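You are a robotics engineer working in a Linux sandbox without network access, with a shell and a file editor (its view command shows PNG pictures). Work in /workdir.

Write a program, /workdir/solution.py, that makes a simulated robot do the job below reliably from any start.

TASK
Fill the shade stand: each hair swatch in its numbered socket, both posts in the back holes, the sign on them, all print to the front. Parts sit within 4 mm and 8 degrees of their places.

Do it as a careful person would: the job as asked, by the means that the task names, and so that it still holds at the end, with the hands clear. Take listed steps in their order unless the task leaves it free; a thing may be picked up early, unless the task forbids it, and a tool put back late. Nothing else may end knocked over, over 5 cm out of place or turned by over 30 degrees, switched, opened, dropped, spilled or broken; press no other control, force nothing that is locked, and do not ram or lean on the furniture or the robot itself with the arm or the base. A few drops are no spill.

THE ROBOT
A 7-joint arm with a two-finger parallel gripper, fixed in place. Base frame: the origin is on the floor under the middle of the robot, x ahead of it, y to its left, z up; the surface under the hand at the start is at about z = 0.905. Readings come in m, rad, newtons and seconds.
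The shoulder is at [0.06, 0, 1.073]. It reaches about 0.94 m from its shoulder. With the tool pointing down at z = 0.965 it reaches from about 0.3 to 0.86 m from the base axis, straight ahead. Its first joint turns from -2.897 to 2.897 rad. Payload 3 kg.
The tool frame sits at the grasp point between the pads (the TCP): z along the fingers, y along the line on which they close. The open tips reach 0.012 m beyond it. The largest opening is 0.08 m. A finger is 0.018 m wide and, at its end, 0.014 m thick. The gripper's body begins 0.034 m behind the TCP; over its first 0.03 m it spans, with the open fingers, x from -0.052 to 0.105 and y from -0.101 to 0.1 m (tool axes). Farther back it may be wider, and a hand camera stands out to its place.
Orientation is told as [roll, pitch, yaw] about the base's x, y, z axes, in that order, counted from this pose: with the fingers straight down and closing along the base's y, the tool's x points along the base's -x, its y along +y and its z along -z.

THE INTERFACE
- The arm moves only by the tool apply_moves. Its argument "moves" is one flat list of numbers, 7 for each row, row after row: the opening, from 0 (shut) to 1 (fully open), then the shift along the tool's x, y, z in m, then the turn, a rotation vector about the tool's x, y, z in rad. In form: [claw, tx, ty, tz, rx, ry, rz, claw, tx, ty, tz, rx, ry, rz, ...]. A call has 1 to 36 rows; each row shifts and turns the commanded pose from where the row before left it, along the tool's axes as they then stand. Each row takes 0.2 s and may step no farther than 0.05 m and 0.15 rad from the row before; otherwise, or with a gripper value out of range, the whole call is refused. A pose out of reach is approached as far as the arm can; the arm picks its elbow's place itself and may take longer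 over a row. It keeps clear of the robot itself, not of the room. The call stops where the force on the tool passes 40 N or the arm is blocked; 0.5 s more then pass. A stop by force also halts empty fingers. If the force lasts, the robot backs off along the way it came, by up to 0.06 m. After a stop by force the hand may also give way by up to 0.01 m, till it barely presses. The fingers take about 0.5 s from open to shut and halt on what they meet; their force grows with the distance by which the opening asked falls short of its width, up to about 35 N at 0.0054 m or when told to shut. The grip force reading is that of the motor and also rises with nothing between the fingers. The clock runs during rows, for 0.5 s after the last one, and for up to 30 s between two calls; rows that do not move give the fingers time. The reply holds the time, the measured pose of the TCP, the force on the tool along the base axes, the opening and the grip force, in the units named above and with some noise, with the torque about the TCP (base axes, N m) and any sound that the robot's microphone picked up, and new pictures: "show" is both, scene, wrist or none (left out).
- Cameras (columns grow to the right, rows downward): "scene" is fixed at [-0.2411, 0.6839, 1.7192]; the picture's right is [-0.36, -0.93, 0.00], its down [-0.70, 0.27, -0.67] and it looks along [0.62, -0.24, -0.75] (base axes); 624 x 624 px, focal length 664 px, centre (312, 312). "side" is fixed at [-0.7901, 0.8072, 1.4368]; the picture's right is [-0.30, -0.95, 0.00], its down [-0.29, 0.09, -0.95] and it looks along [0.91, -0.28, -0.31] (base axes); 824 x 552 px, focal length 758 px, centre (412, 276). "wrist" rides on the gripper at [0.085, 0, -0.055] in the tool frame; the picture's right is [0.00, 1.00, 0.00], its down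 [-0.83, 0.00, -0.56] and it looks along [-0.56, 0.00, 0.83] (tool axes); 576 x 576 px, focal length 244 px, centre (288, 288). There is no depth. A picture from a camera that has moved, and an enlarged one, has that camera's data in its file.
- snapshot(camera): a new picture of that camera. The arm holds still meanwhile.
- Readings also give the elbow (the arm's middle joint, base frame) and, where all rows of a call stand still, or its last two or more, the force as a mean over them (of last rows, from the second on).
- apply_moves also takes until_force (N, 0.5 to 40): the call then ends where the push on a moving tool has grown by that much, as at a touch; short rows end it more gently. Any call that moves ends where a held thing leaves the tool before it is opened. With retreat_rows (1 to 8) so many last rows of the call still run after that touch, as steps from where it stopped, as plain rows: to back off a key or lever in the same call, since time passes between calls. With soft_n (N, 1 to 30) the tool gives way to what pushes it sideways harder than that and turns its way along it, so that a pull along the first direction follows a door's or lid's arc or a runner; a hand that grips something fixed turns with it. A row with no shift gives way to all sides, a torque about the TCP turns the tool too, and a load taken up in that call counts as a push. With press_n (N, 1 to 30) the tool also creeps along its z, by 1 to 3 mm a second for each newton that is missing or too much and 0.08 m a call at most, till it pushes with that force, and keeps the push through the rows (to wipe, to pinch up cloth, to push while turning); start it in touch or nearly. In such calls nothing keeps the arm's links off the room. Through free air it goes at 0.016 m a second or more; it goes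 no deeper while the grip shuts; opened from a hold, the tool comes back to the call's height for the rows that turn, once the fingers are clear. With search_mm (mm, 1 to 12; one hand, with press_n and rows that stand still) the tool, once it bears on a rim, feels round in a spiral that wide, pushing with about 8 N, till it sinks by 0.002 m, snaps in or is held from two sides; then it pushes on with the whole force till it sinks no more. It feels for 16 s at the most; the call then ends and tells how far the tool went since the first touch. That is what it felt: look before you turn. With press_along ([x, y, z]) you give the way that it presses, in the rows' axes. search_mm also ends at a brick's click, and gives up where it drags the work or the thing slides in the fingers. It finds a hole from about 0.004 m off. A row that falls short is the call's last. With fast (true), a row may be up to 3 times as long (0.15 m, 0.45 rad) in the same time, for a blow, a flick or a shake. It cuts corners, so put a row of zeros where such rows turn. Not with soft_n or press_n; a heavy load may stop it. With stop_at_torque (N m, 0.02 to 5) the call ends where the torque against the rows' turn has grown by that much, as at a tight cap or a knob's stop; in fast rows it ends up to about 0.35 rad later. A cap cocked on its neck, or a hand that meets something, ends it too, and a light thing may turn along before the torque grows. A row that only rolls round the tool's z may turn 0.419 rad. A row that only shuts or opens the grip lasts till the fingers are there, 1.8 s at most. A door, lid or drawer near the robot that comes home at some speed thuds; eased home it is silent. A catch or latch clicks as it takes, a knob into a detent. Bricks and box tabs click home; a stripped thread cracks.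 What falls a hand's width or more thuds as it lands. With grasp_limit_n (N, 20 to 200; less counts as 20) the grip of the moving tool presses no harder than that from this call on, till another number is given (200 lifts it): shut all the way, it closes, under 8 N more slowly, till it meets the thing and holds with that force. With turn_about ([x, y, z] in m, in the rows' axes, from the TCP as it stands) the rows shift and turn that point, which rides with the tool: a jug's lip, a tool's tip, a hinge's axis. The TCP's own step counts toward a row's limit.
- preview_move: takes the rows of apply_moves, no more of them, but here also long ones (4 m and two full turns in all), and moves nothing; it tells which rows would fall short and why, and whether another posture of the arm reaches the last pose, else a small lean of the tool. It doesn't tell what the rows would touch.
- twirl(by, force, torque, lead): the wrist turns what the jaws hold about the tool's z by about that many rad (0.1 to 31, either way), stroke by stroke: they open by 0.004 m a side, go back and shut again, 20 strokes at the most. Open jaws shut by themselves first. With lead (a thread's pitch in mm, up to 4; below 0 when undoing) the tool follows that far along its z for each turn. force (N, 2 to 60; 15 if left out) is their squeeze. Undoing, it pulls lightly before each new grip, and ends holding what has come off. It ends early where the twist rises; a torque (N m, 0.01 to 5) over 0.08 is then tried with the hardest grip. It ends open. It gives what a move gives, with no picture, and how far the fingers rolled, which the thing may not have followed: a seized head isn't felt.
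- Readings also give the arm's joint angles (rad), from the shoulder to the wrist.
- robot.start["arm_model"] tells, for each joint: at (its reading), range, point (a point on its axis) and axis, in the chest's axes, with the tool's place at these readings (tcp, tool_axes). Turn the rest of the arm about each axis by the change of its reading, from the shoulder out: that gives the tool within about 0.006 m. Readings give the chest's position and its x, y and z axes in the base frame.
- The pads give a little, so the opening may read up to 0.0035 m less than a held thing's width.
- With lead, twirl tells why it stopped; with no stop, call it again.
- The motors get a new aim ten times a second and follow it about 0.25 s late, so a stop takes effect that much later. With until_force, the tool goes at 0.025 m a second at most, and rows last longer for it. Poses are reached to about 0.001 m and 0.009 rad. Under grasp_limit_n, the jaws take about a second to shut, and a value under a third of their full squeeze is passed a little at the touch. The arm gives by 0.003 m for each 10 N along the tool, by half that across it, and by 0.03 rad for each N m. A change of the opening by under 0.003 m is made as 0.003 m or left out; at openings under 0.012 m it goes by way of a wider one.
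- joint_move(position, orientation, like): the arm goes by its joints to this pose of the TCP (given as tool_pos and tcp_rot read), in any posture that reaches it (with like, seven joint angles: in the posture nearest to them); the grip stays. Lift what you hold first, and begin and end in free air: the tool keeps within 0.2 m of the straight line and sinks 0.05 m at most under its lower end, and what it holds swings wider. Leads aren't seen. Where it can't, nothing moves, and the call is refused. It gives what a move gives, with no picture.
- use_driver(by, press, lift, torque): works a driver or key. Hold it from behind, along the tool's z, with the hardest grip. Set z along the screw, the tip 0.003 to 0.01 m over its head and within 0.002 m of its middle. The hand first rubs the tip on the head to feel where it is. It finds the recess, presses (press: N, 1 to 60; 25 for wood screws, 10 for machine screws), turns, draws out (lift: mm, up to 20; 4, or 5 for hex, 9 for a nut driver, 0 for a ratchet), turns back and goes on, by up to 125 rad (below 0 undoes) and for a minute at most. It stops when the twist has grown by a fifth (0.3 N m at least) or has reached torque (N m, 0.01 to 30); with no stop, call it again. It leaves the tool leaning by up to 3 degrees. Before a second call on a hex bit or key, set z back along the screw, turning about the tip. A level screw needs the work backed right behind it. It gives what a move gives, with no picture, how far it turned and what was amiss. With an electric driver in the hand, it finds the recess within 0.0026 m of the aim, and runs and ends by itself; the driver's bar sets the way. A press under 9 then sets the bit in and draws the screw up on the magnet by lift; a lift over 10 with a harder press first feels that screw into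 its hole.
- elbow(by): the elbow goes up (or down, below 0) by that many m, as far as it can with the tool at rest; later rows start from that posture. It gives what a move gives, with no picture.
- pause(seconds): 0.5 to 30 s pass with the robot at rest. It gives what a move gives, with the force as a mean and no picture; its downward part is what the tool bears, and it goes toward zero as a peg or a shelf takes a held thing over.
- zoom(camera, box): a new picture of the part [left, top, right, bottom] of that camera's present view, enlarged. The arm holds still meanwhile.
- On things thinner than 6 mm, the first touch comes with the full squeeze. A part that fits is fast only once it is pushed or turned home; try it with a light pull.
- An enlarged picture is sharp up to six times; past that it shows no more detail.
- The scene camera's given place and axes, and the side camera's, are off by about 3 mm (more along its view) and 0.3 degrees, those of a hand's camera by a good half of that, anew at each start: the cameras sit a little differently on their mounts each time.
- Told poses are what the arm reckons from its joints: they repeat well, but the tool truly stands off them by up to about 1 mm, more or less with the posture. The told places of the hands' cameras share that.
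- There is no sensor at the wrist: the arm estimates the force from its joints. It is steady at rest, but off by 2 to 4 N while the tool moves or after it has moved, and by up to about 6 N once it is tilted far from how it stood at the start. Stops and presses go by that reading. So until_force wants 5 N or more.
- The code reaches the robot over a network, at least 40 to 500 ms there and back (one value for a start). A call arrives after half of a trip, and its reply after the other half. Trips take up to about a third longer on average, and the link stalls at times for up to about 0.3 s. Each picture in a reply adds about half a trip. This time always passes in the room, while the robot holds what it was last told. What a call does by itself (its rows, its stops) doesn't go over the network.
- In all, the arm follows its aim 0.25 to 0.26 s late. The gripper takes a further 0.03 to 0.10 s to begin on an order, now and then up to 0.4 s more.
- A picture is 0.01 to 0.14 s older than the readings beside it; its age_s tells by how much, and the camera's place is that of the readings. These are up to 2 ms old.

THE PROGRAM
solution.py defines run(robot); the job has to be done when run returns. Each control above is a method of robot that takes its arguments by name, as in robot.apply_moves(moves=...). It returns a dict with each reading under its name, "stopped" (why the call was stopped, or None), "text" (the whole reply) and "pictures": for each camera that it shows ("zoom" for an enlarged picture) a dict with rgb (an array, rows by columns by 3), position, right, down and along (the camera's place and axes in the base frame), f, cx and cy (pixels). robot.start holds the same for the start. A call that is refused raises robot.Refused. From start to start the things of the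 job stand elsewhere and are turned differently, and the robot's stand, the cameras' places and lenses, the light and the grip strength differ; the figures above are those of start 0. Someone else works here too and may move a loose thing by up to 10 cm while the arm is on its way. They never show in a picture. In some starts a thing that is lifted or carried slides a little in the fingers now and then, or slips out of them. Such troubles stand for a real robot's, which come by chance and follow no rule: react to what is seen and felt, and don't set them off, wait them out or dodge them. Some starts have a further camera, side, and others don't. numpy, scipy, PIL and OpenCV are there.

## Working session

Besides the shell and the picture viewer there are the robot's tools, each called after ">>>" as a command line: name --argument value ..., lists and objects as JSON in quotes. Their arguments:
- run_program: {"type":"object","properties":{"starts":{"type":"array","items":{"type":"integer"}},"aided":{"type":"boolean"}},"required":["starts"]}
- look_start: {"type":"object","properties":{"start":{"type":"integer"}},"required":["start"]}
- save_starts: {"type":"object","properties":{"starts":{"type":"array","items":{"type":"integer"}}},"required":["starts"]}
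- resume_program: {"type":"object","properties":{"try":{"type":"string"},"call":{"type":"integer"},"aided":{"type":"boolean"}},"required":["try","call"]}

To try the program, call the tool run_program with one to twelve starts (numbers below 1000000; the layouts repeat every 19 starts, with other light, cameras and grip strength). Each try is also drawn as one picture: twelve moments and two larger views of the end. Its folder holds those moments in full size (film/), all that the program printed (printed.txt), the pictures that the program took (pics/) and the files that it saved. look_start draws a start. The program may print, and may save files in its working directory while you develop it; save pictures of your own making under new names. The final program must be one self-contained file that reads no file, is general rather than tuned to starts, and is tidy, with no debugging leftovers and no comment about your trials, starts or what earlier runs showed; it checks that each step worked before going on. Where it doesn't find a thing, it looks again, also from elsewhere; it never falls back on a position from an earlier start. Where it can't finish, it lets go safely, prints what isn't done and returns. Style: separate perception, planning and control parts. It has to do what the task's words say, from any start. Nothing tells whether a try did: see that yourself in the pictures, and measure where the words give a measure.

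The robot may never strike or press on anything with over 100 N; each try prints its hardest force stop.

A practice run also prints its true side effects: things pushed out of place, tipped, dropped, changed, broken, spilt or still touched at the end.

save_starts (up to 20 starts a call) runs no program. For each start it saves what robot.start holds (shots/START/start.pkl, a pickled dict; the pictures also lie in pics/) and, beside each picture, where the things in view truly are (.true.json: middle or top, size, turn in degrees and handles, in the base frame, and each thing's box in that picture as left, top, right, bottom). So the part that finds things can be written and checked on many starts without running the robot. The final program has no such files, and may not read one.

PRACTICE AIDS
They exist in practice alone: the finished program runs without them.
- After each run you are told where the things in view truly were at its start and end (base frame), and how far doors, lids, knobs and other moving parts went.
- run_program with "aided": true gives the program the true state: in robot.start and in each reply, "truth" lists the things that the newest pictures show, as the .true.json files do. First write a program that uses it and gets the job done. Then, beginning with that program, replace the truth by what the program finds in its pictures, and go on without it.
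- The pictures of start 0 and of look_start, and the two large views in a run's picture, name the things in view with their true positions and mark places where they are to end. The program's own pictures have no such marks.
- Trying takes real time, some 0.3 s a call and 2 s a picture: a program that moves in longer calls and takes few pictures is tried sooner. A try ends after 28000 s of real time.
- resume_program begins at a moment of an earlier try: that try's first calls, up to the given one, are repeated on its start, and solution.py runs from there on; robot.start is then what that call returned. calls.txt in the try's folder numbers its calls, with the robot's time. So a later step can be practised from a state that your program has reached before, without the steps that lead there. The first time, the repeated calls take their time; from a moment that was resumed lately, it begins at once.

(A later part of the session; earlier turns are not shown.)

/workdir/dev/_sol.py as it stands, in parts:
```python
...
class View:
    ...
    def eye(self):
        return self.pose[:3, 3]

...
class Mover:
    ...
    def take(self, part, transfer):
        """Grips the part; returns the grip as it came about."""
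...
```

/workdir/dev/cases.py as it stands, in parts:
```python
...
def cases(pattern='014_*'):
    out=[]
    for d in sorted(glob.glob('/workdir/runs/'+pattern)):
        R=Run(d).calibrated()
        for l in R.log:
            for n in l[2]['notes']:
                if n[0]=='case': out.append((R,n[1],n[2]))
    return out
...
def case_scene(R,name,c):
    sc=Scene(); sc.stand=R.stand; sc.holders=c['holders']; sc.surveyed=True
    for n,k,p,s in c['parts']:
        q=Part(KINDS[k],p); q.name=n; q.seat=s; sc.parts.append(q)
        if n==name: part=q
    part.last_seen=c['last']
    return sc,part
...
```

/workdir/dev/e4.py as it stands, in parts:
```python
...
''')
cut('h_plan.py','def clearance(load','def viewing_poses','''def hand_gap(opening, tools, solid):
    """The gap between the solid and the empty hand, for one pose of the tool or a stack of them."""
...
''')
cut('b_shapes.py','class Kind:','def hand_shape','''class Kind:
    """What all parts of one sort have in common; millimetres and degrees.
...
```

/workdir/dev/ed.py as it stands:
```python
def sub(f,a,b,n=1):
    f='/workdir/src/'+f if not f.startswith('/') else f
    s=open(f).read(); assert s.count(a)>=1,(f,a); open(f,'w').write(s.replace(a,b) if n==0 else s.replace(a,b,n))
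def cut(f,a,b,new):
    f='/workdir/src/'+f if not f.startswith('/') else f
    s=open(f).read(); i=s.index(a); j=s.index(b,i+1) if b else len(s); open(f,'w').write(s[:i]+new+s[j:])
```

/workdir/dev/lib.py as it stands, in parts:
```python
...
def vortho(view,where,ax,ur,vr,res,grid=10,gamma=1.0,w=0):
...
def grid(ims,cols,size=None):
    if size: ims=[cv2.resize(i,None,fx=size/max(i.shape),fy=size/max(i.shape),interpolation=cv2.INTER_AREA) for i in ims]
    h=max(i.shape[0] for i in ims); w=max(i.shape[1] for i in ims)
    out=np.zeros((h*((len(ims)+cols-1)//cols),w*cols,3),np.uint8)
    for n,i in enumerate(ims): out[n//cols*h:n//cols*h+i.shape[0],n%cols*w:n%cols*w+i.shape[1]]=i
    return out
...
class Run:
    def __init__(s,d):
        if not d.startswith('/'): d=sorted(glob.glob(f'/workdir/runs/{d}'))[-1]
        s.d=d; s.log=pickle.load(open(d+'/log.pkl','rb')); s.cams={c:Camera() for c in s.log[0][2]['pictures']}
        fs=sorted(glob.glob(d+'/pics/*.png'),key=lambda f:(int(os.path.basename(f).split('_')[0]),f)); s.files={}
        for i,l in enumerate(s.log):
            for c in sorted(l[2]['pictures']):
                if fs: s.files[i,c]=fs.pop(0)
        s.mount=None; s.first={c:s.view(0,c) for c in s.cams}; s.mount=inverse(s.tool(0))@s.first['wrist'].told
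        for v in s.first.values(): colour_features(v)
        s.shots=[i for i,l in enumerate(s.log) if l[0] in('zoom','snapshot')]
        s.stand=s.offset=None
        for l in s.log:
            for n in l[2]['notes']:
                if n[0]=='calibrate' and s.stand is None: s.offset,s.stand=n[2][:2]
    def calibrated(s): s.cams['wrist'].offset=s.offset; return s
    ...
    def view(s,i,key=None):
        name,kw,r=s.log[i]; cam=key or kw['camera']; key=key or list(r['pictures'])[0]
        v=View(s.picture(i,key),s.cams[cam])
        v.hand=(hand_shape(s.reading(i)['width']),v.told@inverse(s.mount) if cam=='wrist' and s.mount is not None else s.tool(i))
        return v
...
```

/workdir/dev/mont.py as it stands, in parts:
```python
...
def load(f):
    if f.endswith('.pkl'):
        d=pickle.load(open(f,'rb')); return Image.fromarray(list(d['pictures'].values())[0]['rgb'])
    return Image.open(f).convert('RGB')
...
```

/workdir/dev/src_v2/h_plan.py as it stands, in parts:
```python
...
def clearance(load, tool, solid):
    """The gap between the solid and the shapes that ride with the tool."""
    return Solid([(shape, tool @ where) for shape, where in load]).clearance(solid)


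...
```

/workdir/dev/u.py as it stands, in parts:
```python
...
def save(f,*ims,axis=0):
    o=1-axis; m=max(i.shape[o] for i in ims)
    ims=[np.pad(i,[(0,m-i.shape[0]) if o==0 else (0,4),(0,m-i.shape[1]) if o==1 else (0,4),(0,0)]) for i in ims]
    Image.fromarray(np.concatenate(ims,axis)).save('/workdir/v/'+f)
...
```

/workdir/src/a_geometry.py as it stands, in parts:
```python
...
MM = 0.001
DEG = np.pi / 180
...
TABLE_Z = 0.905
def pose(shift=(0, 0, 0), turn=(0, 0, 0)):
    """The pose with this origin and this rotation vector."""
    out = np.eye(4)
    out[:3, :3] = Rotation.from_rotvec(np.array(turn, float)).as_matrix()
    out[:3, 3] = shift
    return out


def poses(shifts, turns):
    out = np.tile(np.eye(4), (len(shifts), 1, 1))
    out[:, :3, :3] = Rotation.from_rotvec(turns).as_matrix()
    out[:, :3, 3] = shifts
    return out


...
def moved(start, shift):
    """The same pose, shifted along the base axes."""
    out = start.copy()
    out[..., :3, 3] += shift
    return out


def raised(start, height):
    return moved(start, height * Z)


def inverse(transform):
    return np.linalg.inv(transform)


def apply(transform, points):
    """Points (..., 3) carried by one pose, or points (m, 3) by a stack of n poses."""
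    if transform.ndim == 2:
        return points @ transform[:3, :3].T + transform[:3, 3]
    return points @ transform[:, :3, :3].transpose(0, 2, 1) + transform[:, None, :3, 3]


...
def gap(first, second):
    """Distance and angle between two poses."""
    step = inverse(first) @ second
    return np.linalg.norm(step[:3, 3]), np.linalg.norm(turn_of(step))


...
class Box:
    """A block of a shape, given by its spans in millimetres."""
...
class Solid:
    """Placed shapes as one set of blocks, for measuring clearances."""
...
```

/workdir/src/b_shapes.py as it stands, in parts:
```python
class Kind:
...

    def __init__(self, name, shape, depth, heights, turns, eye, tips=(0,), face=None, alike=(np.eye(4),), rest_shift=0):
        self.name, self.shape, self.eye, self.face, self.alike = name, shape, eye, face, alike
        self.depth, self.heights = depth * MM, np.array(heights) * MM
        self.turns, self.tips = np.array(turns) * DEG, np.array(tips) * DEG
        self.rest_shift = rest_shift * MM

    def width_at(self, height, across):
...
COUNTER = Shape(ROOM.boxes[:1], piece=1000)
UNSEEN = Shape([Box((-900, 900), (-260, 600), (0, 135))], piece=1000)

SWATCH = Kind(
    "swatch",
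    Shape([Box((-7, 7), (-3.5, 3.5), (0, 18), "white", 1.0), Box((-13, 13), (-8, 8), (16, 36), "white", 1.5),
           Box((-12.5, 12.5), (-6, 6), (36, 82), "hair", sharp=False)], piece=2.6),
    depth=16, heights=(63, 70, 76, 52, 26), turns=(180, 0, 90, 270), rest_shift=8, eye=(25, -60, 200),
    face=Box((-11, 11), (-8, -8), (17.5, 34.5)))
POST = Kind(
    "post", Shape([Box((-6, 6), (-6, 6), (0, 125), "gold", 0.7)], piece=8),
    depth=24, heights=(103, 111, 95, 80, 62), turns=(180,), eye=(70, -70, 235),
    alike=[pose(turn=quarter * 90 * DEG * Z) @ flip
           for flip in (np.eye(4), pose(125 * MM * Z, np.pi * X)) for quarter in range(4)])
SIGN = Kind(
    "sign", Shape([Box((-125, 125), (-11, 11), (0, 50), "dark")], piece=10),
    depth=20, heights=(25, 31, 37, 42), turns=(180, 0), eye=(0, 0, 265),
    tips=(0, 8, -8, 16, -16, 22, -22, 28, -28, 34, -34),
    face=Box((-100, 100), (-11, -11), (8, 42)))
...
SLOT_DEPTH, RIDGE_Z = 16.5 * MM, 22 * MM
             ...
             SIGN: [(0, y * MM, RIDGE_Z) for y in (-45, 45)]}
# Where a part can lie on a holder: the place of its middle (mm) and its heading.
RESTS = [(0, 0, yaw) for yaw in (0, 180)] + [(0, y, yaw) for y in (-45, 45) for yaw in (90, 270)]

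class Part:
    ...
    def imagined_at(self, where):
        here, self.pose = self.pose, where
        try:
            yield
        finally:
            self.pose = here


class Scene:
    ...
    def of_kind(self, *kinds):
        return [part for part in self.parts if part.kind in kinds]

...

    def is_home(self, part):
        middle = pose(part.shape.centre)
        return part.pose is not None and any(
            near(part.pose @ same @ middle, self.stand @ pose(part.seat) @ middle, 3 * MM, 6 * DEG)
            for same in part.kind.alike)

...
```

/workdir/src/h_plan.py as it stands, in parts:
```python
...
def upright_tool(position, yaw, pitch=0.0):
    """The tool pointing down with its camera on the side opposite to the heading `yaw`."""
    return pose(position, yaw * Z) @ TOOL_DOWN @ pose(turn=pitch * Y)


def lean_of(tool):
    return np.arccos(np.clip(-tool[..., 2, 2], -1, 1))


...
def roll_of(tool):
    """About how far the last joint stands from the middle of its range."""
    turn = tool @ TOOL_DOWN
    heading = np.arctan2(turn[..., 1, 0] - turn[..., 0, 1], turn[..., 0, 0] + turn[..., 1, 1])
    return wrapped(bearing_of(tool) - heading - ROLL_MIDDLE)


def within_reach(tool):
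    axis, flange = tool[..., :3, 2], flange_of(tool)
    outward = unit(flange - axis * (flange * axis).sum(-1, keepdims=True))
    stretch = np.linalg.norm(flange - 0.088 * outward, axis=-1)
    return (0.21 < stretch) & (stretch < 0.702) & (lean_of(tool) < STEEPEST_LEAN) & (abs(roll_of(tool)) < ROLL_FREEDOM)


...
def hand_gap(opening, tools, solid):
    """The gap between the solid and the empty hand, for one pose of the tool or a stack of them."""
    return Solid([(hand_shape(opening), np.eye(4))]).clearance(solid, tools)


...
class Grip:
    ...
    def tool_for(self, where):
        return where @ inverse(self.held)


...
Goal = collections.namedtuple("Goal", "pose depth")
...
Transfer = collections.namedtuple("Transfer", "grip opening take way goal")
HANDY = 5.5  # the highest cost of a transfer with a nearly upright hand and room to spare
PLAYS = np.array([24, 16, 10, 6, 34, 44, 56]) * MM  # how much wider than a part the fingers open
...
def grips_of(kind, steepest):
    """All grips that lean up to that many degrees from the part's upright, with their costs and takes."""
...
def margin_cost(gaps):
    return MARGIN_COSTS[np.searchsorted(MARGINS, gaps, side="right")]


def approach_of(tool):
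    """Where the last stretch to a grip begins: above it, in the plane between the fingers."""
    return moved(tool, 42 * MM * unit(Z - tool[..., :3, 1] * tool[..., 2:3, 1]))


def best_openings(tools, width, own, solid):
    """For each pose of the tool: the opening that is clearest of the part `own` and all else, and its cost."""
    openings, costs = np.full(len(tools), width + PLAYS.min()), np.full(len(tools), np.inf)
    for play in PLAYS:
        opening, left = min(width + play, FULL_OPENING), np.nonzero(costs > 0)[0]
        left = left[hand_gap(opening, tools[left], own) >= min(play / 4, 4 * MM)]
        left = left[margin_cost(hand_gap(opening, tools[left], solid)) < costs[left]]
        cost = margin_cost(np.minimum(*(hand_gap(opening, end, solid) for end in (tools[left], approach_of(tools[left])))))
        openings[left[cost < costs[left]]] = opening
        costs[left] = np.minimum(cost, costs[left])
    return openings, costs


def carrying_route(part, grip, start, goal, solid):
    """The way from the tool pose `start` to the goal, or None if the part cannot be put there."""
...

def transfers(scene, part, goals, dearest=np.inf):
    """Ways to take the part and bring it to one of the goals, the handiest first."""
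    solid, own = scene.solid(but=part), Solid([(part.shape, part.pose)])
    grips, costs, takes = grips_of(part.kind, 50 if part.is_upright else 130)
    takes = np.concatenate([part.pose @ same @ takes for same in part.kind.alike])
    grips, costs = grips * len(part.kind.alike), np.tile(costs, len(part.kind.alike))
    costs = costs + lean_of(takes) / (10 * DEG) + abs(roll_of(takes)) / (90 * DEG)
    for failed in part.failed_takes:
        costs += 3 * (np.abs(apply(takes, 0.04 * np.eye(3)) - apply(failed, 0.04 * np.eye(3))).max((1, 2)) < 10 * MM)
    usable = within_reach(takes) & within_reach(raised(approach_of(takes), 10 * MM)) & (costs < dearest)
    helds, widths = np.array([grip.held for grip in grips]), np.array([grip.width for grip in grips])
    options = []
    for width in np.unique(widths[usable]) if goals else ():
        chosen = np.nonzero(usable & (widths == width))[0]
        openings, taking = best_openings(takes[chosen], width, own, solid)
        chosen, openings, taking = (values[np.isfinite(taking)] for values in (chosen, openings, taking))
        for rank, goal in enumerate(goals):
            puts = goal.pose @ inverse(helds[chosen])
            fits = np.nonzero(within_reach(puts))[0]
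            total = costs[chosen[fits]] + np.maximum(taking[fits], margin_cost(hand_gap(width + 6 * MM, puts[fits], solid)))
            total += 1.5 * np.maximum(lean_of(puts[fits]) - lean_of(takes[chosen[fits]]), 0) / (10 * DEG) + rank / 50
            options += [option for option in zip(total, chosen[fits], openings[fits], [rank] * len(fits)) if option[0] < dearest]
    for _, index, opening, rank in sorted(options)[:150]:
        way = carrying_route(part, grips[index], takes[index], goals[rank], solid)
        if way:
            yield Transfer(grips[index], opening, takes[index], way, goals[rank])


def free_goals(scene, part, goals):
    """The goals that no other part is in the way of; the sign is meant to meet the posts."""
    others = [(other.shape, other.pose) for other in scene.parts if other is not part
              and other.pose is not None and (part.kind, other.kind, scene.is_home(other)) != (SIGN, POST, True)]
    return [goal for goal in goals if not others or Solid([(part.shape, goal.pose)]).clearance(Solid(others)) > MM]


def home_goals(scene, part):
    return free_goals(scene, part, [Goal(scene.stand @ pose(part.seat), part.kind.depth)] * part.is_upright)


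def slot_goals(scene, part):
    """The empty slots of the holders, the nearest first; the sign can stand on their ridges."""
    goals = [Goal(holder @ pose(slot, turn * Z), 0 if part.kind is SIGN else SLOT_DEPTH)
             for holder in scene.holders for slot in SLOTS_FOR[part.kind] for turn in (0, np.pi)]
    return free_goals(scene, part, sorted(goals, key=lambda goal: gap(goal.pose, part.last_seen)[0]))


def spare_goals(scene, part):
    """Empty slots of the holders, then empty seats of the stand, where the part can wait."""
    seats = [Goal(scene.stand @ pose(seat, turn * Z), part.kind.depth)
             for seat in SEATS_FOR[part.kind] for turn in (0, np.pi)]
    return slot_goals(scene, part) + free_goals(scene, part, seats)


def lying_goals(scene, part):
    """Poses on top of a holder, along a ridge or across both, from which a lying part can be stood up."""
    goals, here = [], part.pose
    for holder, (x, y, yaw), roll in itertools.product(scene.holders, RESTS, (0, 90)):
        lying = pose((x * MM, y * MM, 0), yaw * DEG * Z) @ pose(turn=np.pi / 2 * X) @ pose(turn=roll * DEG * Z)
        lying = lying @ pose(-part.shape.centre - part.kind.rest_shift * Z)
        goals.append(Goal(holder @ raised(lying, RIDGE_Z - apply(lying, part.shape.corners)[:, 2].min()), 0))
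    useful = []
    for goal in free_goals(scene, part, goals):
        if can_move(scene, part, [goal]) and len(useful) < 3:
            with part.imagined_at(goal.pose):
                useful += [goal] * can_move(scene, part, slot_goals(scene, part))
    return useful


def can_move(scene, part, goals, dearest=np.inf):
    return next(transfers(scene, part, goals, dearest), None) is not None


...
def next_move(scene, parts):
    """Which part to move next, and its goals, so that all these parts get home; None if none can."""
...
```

```bash
cd /workdir/dev && cat > e5.py <<'EOF'
from ed import *
sub('b_shapes.py',', rest_shift=0):','):'); sub('b_shapes.py','        self.rest_shift = rest_shift * MM\n',''); sub('b_shapes.py',', rest_shift=8','')
cut('h_plan.py','def lying_goals','def can_move','''def lying_goals(scene, part):
    """A pose on top of a holder, along a ridge or across both, from which the part can be stood up."""
    for holder, (x, y, yaw), roll in itertools.product(scene.holders, RESTS, range(0, 360, 90)):
        lying = pose((x * MM, y * MM, 0), yaw * DEG * Z) @ pose(turn=np.pi / 2 * X) @ pose(turn=roll * DEG * Z)
        lying = lying @ pose(-part.shape.centre)
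        lying = holder @ raised(lying, RIDGE_Z - apply(lying, part.shape.corners)[:, 2].min())
        goals = free_goals(scene, part, [Goal(lying, 0)] * (lying[2, :3] @ part.pose[2, :3] > 0.45).item())
        if can_move(scene, part, goals):
            with part.imagined_at(lying):
                if can_move(scene, part, slot_goals(scene, part)):
                    return goals
    return []


''')
sub('h_plan.py','''    solid, own = scene.solid(but=part), Solid([(part.shape, part.pose)])
    grips, costs''','''    if not goals:
        return
    solid, own = scene.solid(but=part), Solid([(part.shape, part.pose)])
    grips, costs''')
sub('h_plan.py','np.unique(widths[usable]) if goals else ():','np.unique(widths[usable]):')
EOF
python e5.py; cat > c9.py <<'EOF'
from cases import *
def describe(sc,p,tr):
    h=inverse(tr.grip.held); put=tr.grip.tool_for(tr.goal.pose)
    return f"[z{h[2,3]/MM:.0f} a{np.hypot(*h[:2,3])/MM:.0f} w{tr.grip.width/MM:.0f} o{tr.opening/MM:.0f} lean{lean_of(tr.take)/DEG:.0f}/{lean_of(put)/DEG:.0f} gap{hand_gap(tr.opening,tr.take,sc.solid(p))/MM:.0f}/{hand_gap(tr.grip.width+6*MM,put,sc.solid(p))/MM:.0f} d{tr.goal.depth/MM:.0f}]"
def simulate(sc,part):
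    out=[]
    for kinds in ((SWATCH,),(SWATCH,POST),(SWATCH,POST,SIGN)):
        while not sc.is_home(part) and (mv:=next_move(sc,[p for p in sc.of_kind(*kinds) if not sc.is_home(p)])) and len(out)<25:
            p,goals=mv[:2]
            if len(mv)>2 and mv[2]: out.append('PUSH'); p.pose=p.last_seen=goals; continue
            tr=next(transfers(sc,p,goals)); d=describe(sc,p,tr); p.pose=p.last_seen=tr.goal.pose; p.tries+=1
            out.append(d if p is part else p.name.split()[-1]+('' if sc.is_home(p) else '*'))
    return out
if __name__=='__main__':
  C=cases(); res=pickle.load(open('fitted.pkl','rb'))
  for k,where in res.items():
    if sys.argv[1:] and str(k) not in sys.argv[1:]: continue
    R,name,c=C[k]; sc,part=case_scene(R,name,c); part.pose=part.last_seen=where; sc.parts=[p for p in sc.parts if p.pose is not None]; t0=time.time()
    out=simulate(sc,part)
    print(k,name,round(time.time()-t0),sc.is_home(part),' '.join(out),flush=True)
EOF
timeout 570 python c9.py
```

```text
0 swatch 3 3 True [z52 a4 w25 o35 lean32/40 gap7/8 d16] [z70 a0 w12 o36 lean0/0 gap13/13 d16]
7 swatch 3 0 True [z70 a0 w12 o36 lean2/0 gap28/14 d16]
8 swatch 4 1 True [z70 a0 w12 o36 lean2/0 gap12/14 d16]
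9 swatch 10 83 False 12 post* 5 11 post* 8 post post sign
11 swatch 5 1 True [z63 a11 w25 o49 lean49/45 gap3/27 d16] [z70 a0 w12 o36 lean0/0 gap30/14 d16]
12 swatch 8 47 False post sign
13 swatch 2 45 False 3 4 6 7 9 10 12 post* 5 11 post* 8 post post sign
14 swatch 3 121 False 4 6 7 10 12 post* 5 11 post* 8 post* 9 post post sign
15 swatch 4 66 True 6 7 9 12 post* 5 11 post* 8 post* 10 post post [z26 a4 w26 o50 lean16/15 gap4/3 d0] [z52 a4 w25 o49 lean45/45 gap8/16 d16] [z76 a0 w25 o49 lean0/0 gap22/1 d16]
16 swatch 6 11 True 7 9 10 post* 5 11 post* 8 [z63 a8 w25 o49 lean9/10 gap4/5 d0] [z63 a11 w25 o49 lean40/50 gap5/20 d16] [z70 a0 w12 o36 lean0/0 gap30/12 d16]
18 swatch 11 65 False post* 8 post post sign
```

```bash
cd /workdir/dev && cat > c10.py <<'EOF'
from lib import *
ims=[]; seen=set()
for d in sorted(glob.glob('/workdir/runs/01[0-4]_*')):
    n=d.split('start')[1]
    if n in seen or not os.path.exists(d+'/log.pkl'): continue
    R=Run(d)
    if R.stand is None: continue
    R.calibrated(); sh=[i for i in R.shots if 'sweep' in R.log[i][2]['who']][:3]
    if len(sh)<3: continue
    seen.add(n)
    parts=[vortho(R.view(i),R.stand,(0,1),r,(-260,190),2.0,grid=100) for i,r in zip(sh,((-600,-130),(-130,130),(130,600)))]
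    im=np.concatenate(parts,1); cv2.putText(im,n,(5,220),0,1,(255,0,0),2); ims.append(im)
save('a.png',grid(ims,3))
EOF
python c10.py
```

```text
(no output)
```

View /workdir/v/a.png

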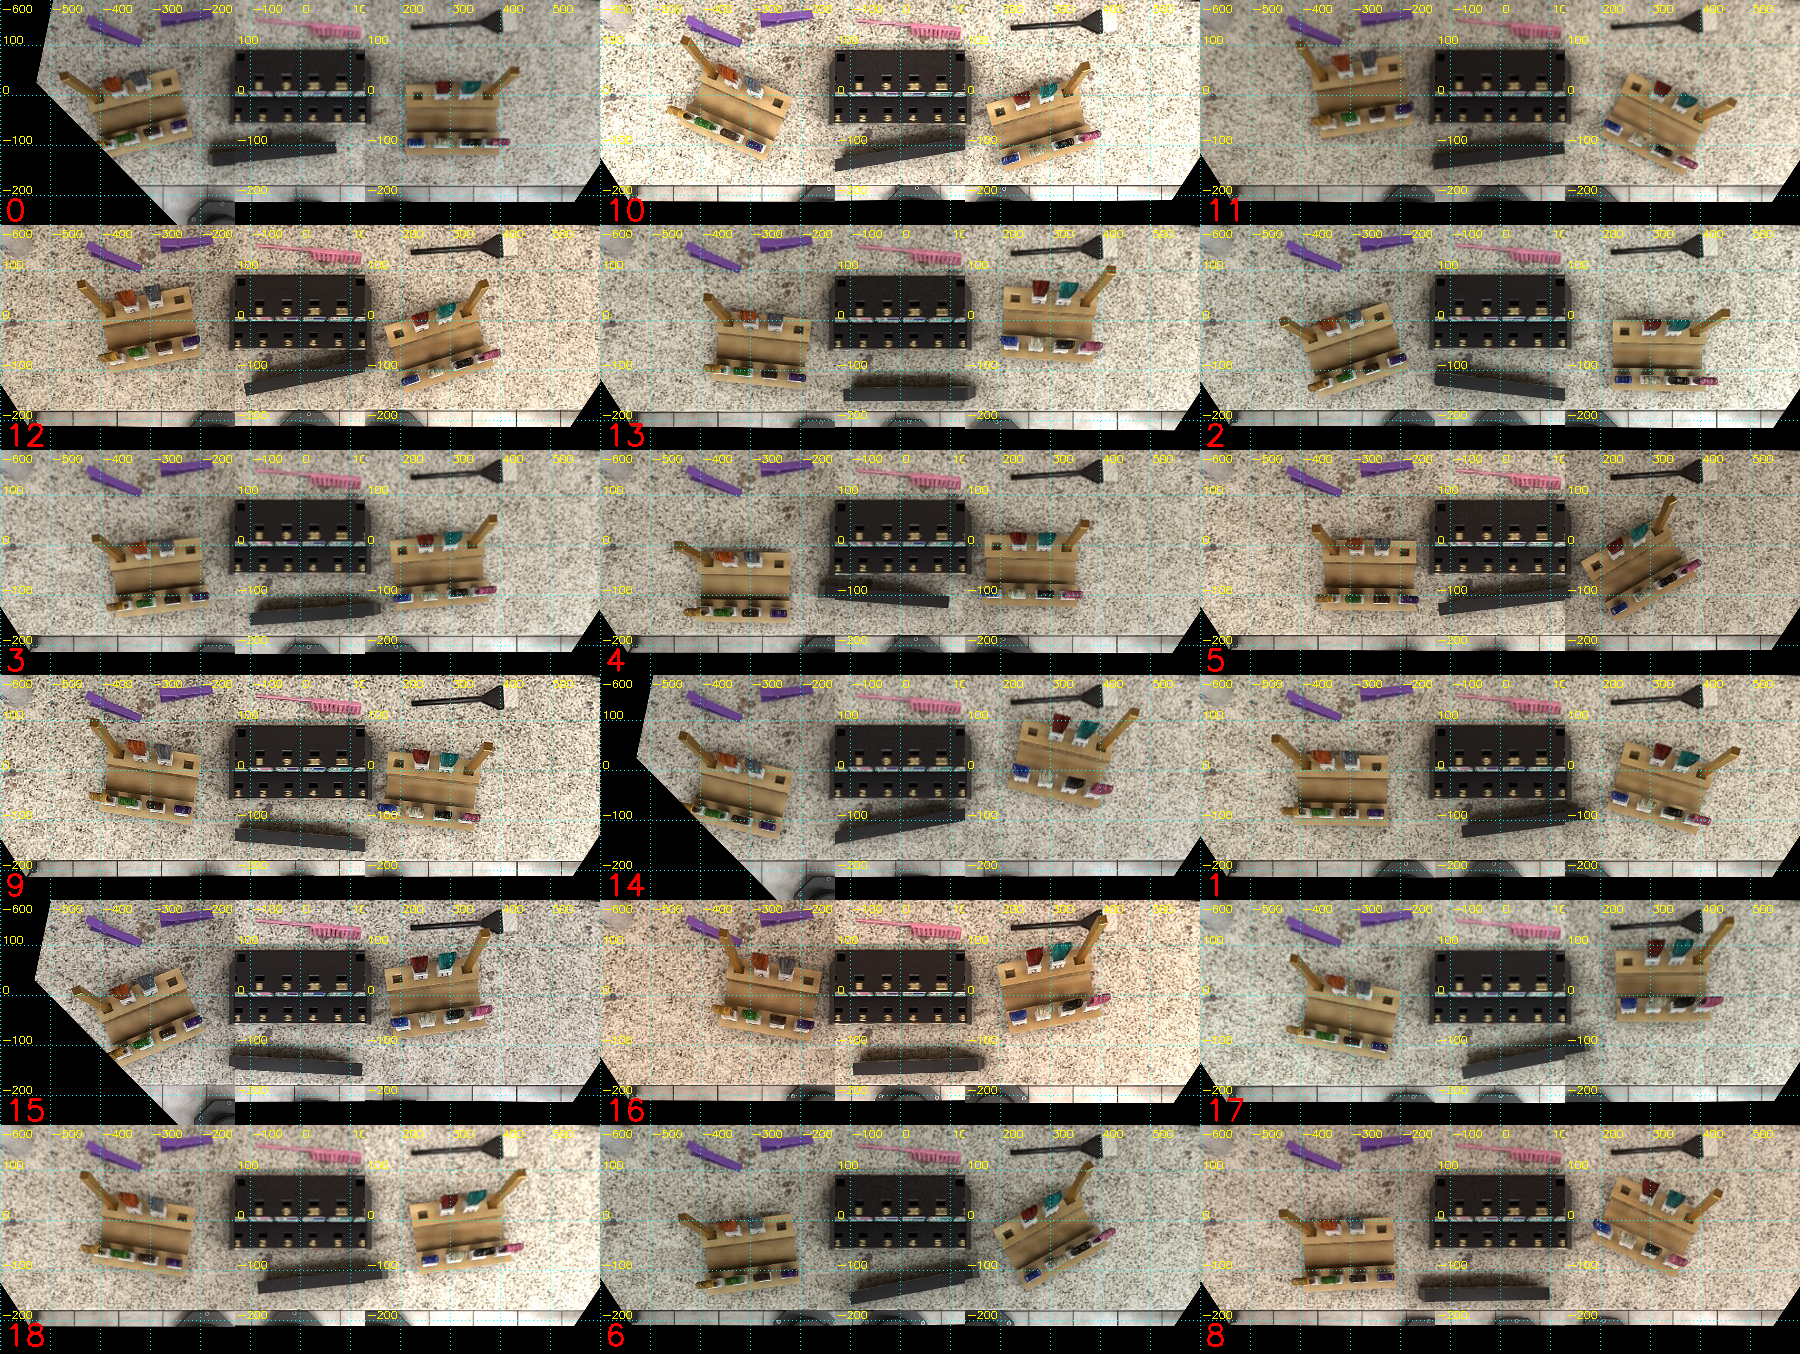

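```bash
cd /workdir/dev && cat > e6.py <<'EOF'
from ed import *
cut('h_plan.py','def transfers(','def free_goals','''def transfers(scene, part, goals, dearest=np.inf):
    """Ways to take the part and bring it to one of the goals, the handiest first."""
    if not goals:
        return
    solid, own = scene.solid(but=part), Solid([(part.shape, part.pose)])
    grips, costs, takes = grips_of(part.kind, 50 if part.is_upright else 130)
    takes = np.concatenate([part.pose @ same @ takes for same in part.kind.alike])
    grips, costs = grips * len(part.kind.alike), np.tile(costs, len(part.kind.alike))
    costs = costs + lean_of(takes) / (10 * DEG) + abs(roll_of(takes)) / (90 * DEG)
    for failed in part.failed_takes:
        costs += 3 * (np.abs(apply(takes, 0.04 * np.eye(3)) - apply(failed, 0.04 * np.eye(3))).max((1, 2)) < 10 * MM)
    usable = np.nonzero(within_reach(takes) & within_reach(raised(approach_of(takes), 10 * MM)) & (costs < dearest))[0]
    widths, options = np.array([grips[index].width for index in usable]), []
    for width in np.unique(widths):
        chosen = usable[widths == width]
        puts = np.array([goal.pose for goal in goals])[:, None] @ inverse(np.array([grips[index].held for index in chosen]))
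        in_reach = within_reach(puts)
        openings, taking = best_openings(takes[chosen], in_reach.any(0), width, own, solid)
        for rank in range(len(goals)):
            fits = np.nonzero(in_reach[rank] & np.isfinite(taking))[0]
            index, put = chosen[fits], puts[rank, fits]
            total = costs[index] + np.maximum(taking[fits], margin_cost(hand_gap(width + 6 * MM, put, solid)))
            total += 1.5 * np.maximum(lean_of(put) - lean_of(takes[index]), 0) / (10 * DEG) + rank / 50
            options += [(total[i], index[i], openings[fits[i]], rank) for i in np.argsort(total)[:12] if total[i] < dearest]
    for _, index, opening, rank in sorted(options):
        way = carrying_route(part, grips[index], takes[index], goals[rank], solid)
        if way:
            yield Transfer(grips[index], opening, takes[index], way, goals[rank])


''')
sub('h_plan.py','def best_openings(tools, width, own, solid):','def best_openings(tools, wanted, width, own, solid):')
sub('h_plan.py','np.nonzero(costs > 0)[0]','np.nonzero(wanted & (costs > 0))[0]')
cut('h_plan.py','def lying_goals',None,'''def lying_goals(scene, part):
    """A pose on a holder or on the free counter from which a fallen part can be stood up."""
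    spots = [scene.stand @ pose((x * MM, y * MM, 0), yaw * DEG * Z)
             for x in range(-480, 481, 60) for y in (-120, -55, 10) for yaw in range(0, 360, 45)]
    spots += [holder @ pose((0, y * MM, RIDGE_Z), yaw * DEG * Z) for holder in scene.holders for y, yaw in RESTS]
    lying = max((pose(turn=np.pi / 2 * X) @ pose(turn=roll * DEG * Z) for roll in range(0, 360, 90)),
                key=lambda turned: turned[2] @ part.pose[2]) @ pose(-part.shape.centre)
    lying = np.array(spots) @ raised(lying, -apply(lying, part.shape.corners)[:, 2].min())
    gaps = Solid([(part.shape, np.eye(4))]).clearance(Solid(scene.things(but=part)), raised(lying, MM))
    roomy = np.where(lying[:, 2, 3] > TABLE_Z + RIDGE_Z, gaps > 0, (gaps > 25 * MM) & scene.on_free_strip(part, lying))
    tried = []
    for transfer in transfers(scene, part, [Goal(where, 0) for where in lying[roomy]]):
        if not any(goal is transfer.goal for goal in tried):
            tried.append(transfer.goal)
            with part.imagined_at(transfer.goal.pose):
                if can_move(scene, part, slot_goals(scene, part)):
                    return [transfer.goal]
    return []


def can_move(scene, part, goals, dearest=np.inf):
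    return next(transfers(scene, part, goals, dearest), None) is not None


def drags(scene, part):
    """Ways to draw a low-lying part with the shut fingers to where they can get round it, the shortest first."""
    corners = apply(part.pose, part.shape.corners)
    if corners[:, 2].min() > TABLE_Z + 8 * MM:
        return
    solid, things = scene.solid(but=part), Solid(scene.things(but=part))
    ways = np.array([(np.cos(angle), np.sin(angle), 0) for angle in np.arange(0, 360, 5) * DEG])
    shifts = np.arange(0, 240, 10)[:, None, None] * MM * ways
    moves = poses(shifts.reshape(-1, 3), np.zeros((shifts.size // 3, 3))).reshape(*shifts.shape[:2], 4, 4)
    gaps = Solid([(part.shape, raised(part.pose, 3 * MM))]).clearance(things, moves)
    passable = np.logical_and.accumulate(gaps > min(gaps[0, 0], 0) - MM) & scene.on_free_strip(part, moves @ part.pose)
    spot = apply(part.pose, part.shape.centre)
    along = np.arctan2(*part.pose[1::-1, 2])
    above = np.array([upright_tool((*spot[:2], TABLE_Z + 14 * MM), along + turn) for turn in (0, np.pi)])
    takes = moves[passable][:, None] @ above
    roomy = np.zeros_like(passable)
    roomy[passable] = ((hand_gap(46 * MM, takes, things) > 6 * MM) & within_reach(takes)).any(1)
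    options = itertools.product(range(0, 360, 30), (0, 15, -15, 30, -30))
    touches = np.array([upright_tool(spot, along + turn * DEG, pitch * DEG) for turn, pitch in options])
    touches = raised(touches, 30 * MM)
    for _ in range(30):
        touches = raised(touches, -np.maximum(hand_gap(0, touches, Solid([(part.shape, part.pose)])), 0)[:, None] / 2)
    for step, way in itertools.islice(zip(*np.nonzero(roomy[1:] & roomy[:-1])), 40):
        paths = moves[:step + 2, way, None] @ touches
        paths = np.concatenate([paths, raised(paths[[0, -1]], 40 * MM)])
        costs = np.where(within_reach(paths), margin_cost(hand_gap(0, paths, solid)), np.inf).max(0)
        costs += lean_of(touches) / (10 * DEG) + abs(roll_of(touches)) / (90 * DEG)
        if np.isfinite(costs.min()):
            yield Drag(touches[costs.argmin()], shifts[step + 1, way])


def elsewhere(part, goals):
    return [goal for goal in goals if gap(goal.pose, part.pose)[0] > 20 * MM or not part.is_upright]


def handy_home_move(scene, part):
    goals = home_goals(scene, part)
    return can_move(scene, part, goals, HANDY) and Move(part, goals)


def home_move(scene, part):
    goals = home_goals(scene, part)
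    return can_move(scene, part, goals) and Move(part, goals)


def spare_move(scene, part):
    goals = elsewhere(part, spare_goals(scene, part))
    return can_move(scene, part, goals) and Move(part, goals)


def freeing_move(scene, part):
    """Lays or draws a fallen part to a better place; a move without goals is a drag."""
    goals = lying_goals(scene, part)
    return bool(goals or next(drags(scene, part), None)) and Move(part, goals)


def parking_move(scene, part):
    """Moves a post to another slot, after which the part is handy to take."""
    for post in scene.of_kind(POST):
        if post is part or post.tries > 2 or post.pose is None or scene.is_home(post) or gap(post.pose, part.pose)[0] > 0.15:
            continue
        for goal in elsewhere(post, slot_goals(scene, post)):
            with post.imagined_at(goal.pose):
                helps = handy_home_move(scene, part)
            if helps and can_move(scene, post, [goal], HANDY):
                return Move(post, [goal])
    return None


def clearing_move(scene, part):
    """Moves one of the standing parts that keep the hand from a fallen one to a far slot."""
    def distance(other, where):
        return other.shape.distance(apply(inverse(where) @ part.pose, part.shape.centre))

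    def helps(blockers):
        with contextlib.ExitStack() as stack:
            for blocker in blockers:
                stack.enter_context(blocker.imagined_at(None))
            return spare_move(scene, part) or freeing_move(scene, part)

    standing = [other for other in scene.parts if other.pose is not None and other.is_upright and other.tries < 4]
    blockers = sorted((other for other in standing if distance(other, other.pose) < 0.11),
                      key=lambda other: -distance(other, other.pose))
    if not blockers or not helps(blockers):
        return None
    for blocker in list(blockers):
        if helps([other for other in blockers if other is not blocker]):
            blockers.remove(blocker)
    for blocker in blockers:
        goals = [goal for goal in slot_goals(scene, blocker) if distance(blocker, goal.pose) > 0.13]
        if can_move(scene, blocker, goals):
            return Move(blocker, goals)
    return None


def next_move(scene, parts):
    """The next move that helps all these parts get home; None if there is none."""
    fallen = [part for part in parts if not part.is_upright]

    def waits(part):  # at home it would be in the hand's way to the socket before it, or to a fallen part
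        before = [other for other in parts if other.kind is part.kind is SWATCH
                  and other.seat[0] == part.seat[0] and other.seat[1] < part.seat[1]]
        return bool(before) or any(other.shape.distance(apply(inverse(other.pose) @ scene.stand, part.seat)) < 0.1
                                   for other in fallen)

    ready = [part for part in parts if part.is_upright and not waits(part)]
    waiting = [part for part in parts if part.is_upright and waits(part)]
    for move_of, group in (
            (spare_move, fallen), (handy_home_move, ready), (parking_move, ready), (home_move, ready),
            (freeing_move, fallen), (clearing_move, fallen), (spare_move, ready),
            (handy_home_move, waiting), (parking_move, waiting), (home_move, waiting), (spare_move, waiting)):
        for part in group:
            move = move_of(scene, part)
            if move:
                return move
    return None


''')
sub('h_plan.py','HANDY = 5.5','''# How a lying part is drawn aside: the tool's pose as it touches the part's top, and the shift.
Drag = collections.namedtuple("Drag", "touch shift")
Move = collections.namedtuple("Move", "part goals")
HANDY = 5.5''')
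sub('b_shapes.py','''# Where a part can lie on a holder: the place of its middle (mm) and its heading.
RESTS = [(0, 0, yaw) for yaw in (0, 180)] + [(0, y, yaw) for y in (-45, 45) for yaw in (90, 270)]''','''# Where a part can lie on a holder, across both ridges or along one: y of its middle (mm), and its heading.
RESTS = [(0, 0), (0, 180), (-45, 90), (-45, 270), (45, 90), (45, 270)]''')
sub('b_shapes.py','UNSEEN =','FREE_STRIP = Box((-540, 540), (-172, 95), (-10, 100))\nUNSEEN =')
sub('b_shapes.py','''    def is_home(''','''    def on_free_strip(self, part, wheres):
        """For a stack of poses: whether the part would be clear of the counter's edge and the salon's things."""
        stack = inverse(self.stand) @ wheres.reshape(-1, 4, 4)
        return (FREE_STRIP.distance(apply(stack, part.shape.corners)).max(1) < 0).reshape(wheres.shape[:-2])

    def is_home(''')
sub('/workdir/dev/c9.py',"if len(mv)>2 and mv[2]: out.append('PUSH'); p.pose=p.last_seen=goals; continue","""if not goals:
                d=next(drags(sc,p)); out.append(f"DRAG{((d.shift@sc.stand[:3,:3])[:2]/MM).round()} lean{lean_of(d.touch)/DEG:.0f}"); w=moved(p.pose,d.shift); p.pose=p.last_seen=raised(w,TABLE_Z-apply(w,p.shape.corners)[:,2].min()); p.tries+=1; continue""")
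EOF
python e6.py; (timeout 570 python c9.py 0 9 11 12 13 14 15 16 18 19 > o1.txt 2>&1 &  timeout 570 python c9.py 20 22 23 24 27 30 31 37 39 > o2.txt 2>&1; wait); cat o1.txt o2.txt
```

```text
0 swatch 3 2 True [z52 a4 w25 o35 lean32/40 gap7/8 d16] [z70 a0 w12 o36 lean0/0 gap13/13 d16]
9 swatch 10 50 False post* 8 11 12 5 sign* DRAG[-23. -19.] lean0 DRAG[7. 7.] lean0 DRAG[-10.   3.] lean0 DRAG[-10.   1.] lean0 DRAG[-9. -5.] lean15 DRAG[-10.   0.] lean0 DRAG[-10.   2.] lean15 DRAG[-10.   2.] lean15 DRAG[-9. -3.] lean15 DRAG[-10.   0.] lean15 DRAG[-10.   0.] lean0 DRAG[-10.   3.] lean0 DRAG[-10.  -2.] lean0 DRAG[-10.   0.] lean0 DRAG[-10.   0.] lean0 DRAG[-10.   0.] lean0 DRAG[-10.   3.] lean0 DRAG[-10.  -3.] lean0 DRAG[-10.   0.] lean0
11 swatch 5 1 True [z63 a11 w25 o49 lean49/45 gap3/27 d16] [z70 a0 w12 o36 lean0/0 gap30/14 d16]
12 swatch 8 8 True post sign DRAG[  -0. -150.] lean30 [z26 a11 w26 o36 lean23/15 gap1/7 d0] [z63 a11 w25 o49 lean45/45 gap5/27 d16] [z76 a0 w25 o49 lean25/25 gap30/1 d16]
13 swatch 2 10 True 3 4 6 7 9 10 12 post* 5 11 DRAG[-77.  21.] lean0 [z63 a8 w25 o49 lean4/0 gap4/6 d0] [z63 a11 w25 o49 lean45/45 gap5/14 d16] [z70 a0 w12 o36 lean0/0 gap30/12 d16]
14 swatch 3 28 False 4 6 7 10 post* 5 11 post* 8 12 post* 9 post post sign
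15 swatch 4 26 True 6 9 12 post* 5 11 post* 8 1* 7* [z76 a11 w25 o31 lean16/15 gap1/7 d0] [z63 a11 w25 o49 lean45/45 gap5/27 d16] 1 7 post* [z70 a0 w12 o36 lean0/0 gap30/12 d16]
16 swatch 6 8 True 7 9 10 post* 5 11 post* 8 [z63 a8 w25 o49 lean9/10 gap4/4 d0] [z63 a11 w25 o49 lean45/45 gap5/4 d16] [z70 a0 w12 o36 lean5/5 gap11/13 d16]
18 swatch 11 3 True post* 8 DRAG[169.  15.] lean30 [z52 a11 w12 o36 lean40/50 gap6/6 d16] [z63 a0 w12 o36 lean0/0 gap30/15 d16]
19 swatch 3 178 False 7 6 9 [z70 a11 w25 o31 lean16/20 gap1/6 d0] [z63 a11 w25 o49 lean45/45 gap5/26 d16] 4 10 12 post* 5 11 post* 8 [z63 a0 w25 o49 lean0/0 gap9/30 d16] [z63 a0 w12 o36 lean5/5 gap11/30 d16] [z63 a0 w12 o36 lean0/0 gap30/17 d16] [z63 a0 w12 o36 lean0/0 gap17/30 d16] [z63 a0 w12 o36 lean0/0 gap30/17 d16] [z63 a0 w12 o36 lean0/0 gap17/30 d16] [z63 a0 w12 o36 lean0/0 gap30/17 d16] [z63 a0 w12 o36 lean0/0 gap17/30 d16] [z63 a0 w12 o36 lean0/0 gap30/17 d16] [z63 a0 w12 o36 lean0/0 gap17/30 d16] [z63 a0 w12 o36 lean0/0 gap30/17 d16] [z63 a0 w12 o36 lean0/0 gap17/30 d16]
Traceback (most recent call last):
  File "/workdir/dev/c9.py", line 1, in <module>
    from cases import *
  File "/workdir/dev/cases.py", line 1, in <module>
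    from lib import *
  File "/workdir/dev/lib.py", line 9, in <module>
    np.set_printoptions(precision=3,suppress=True,linewidth=170)
    ^^
NameError: name 'np' is not defined
```

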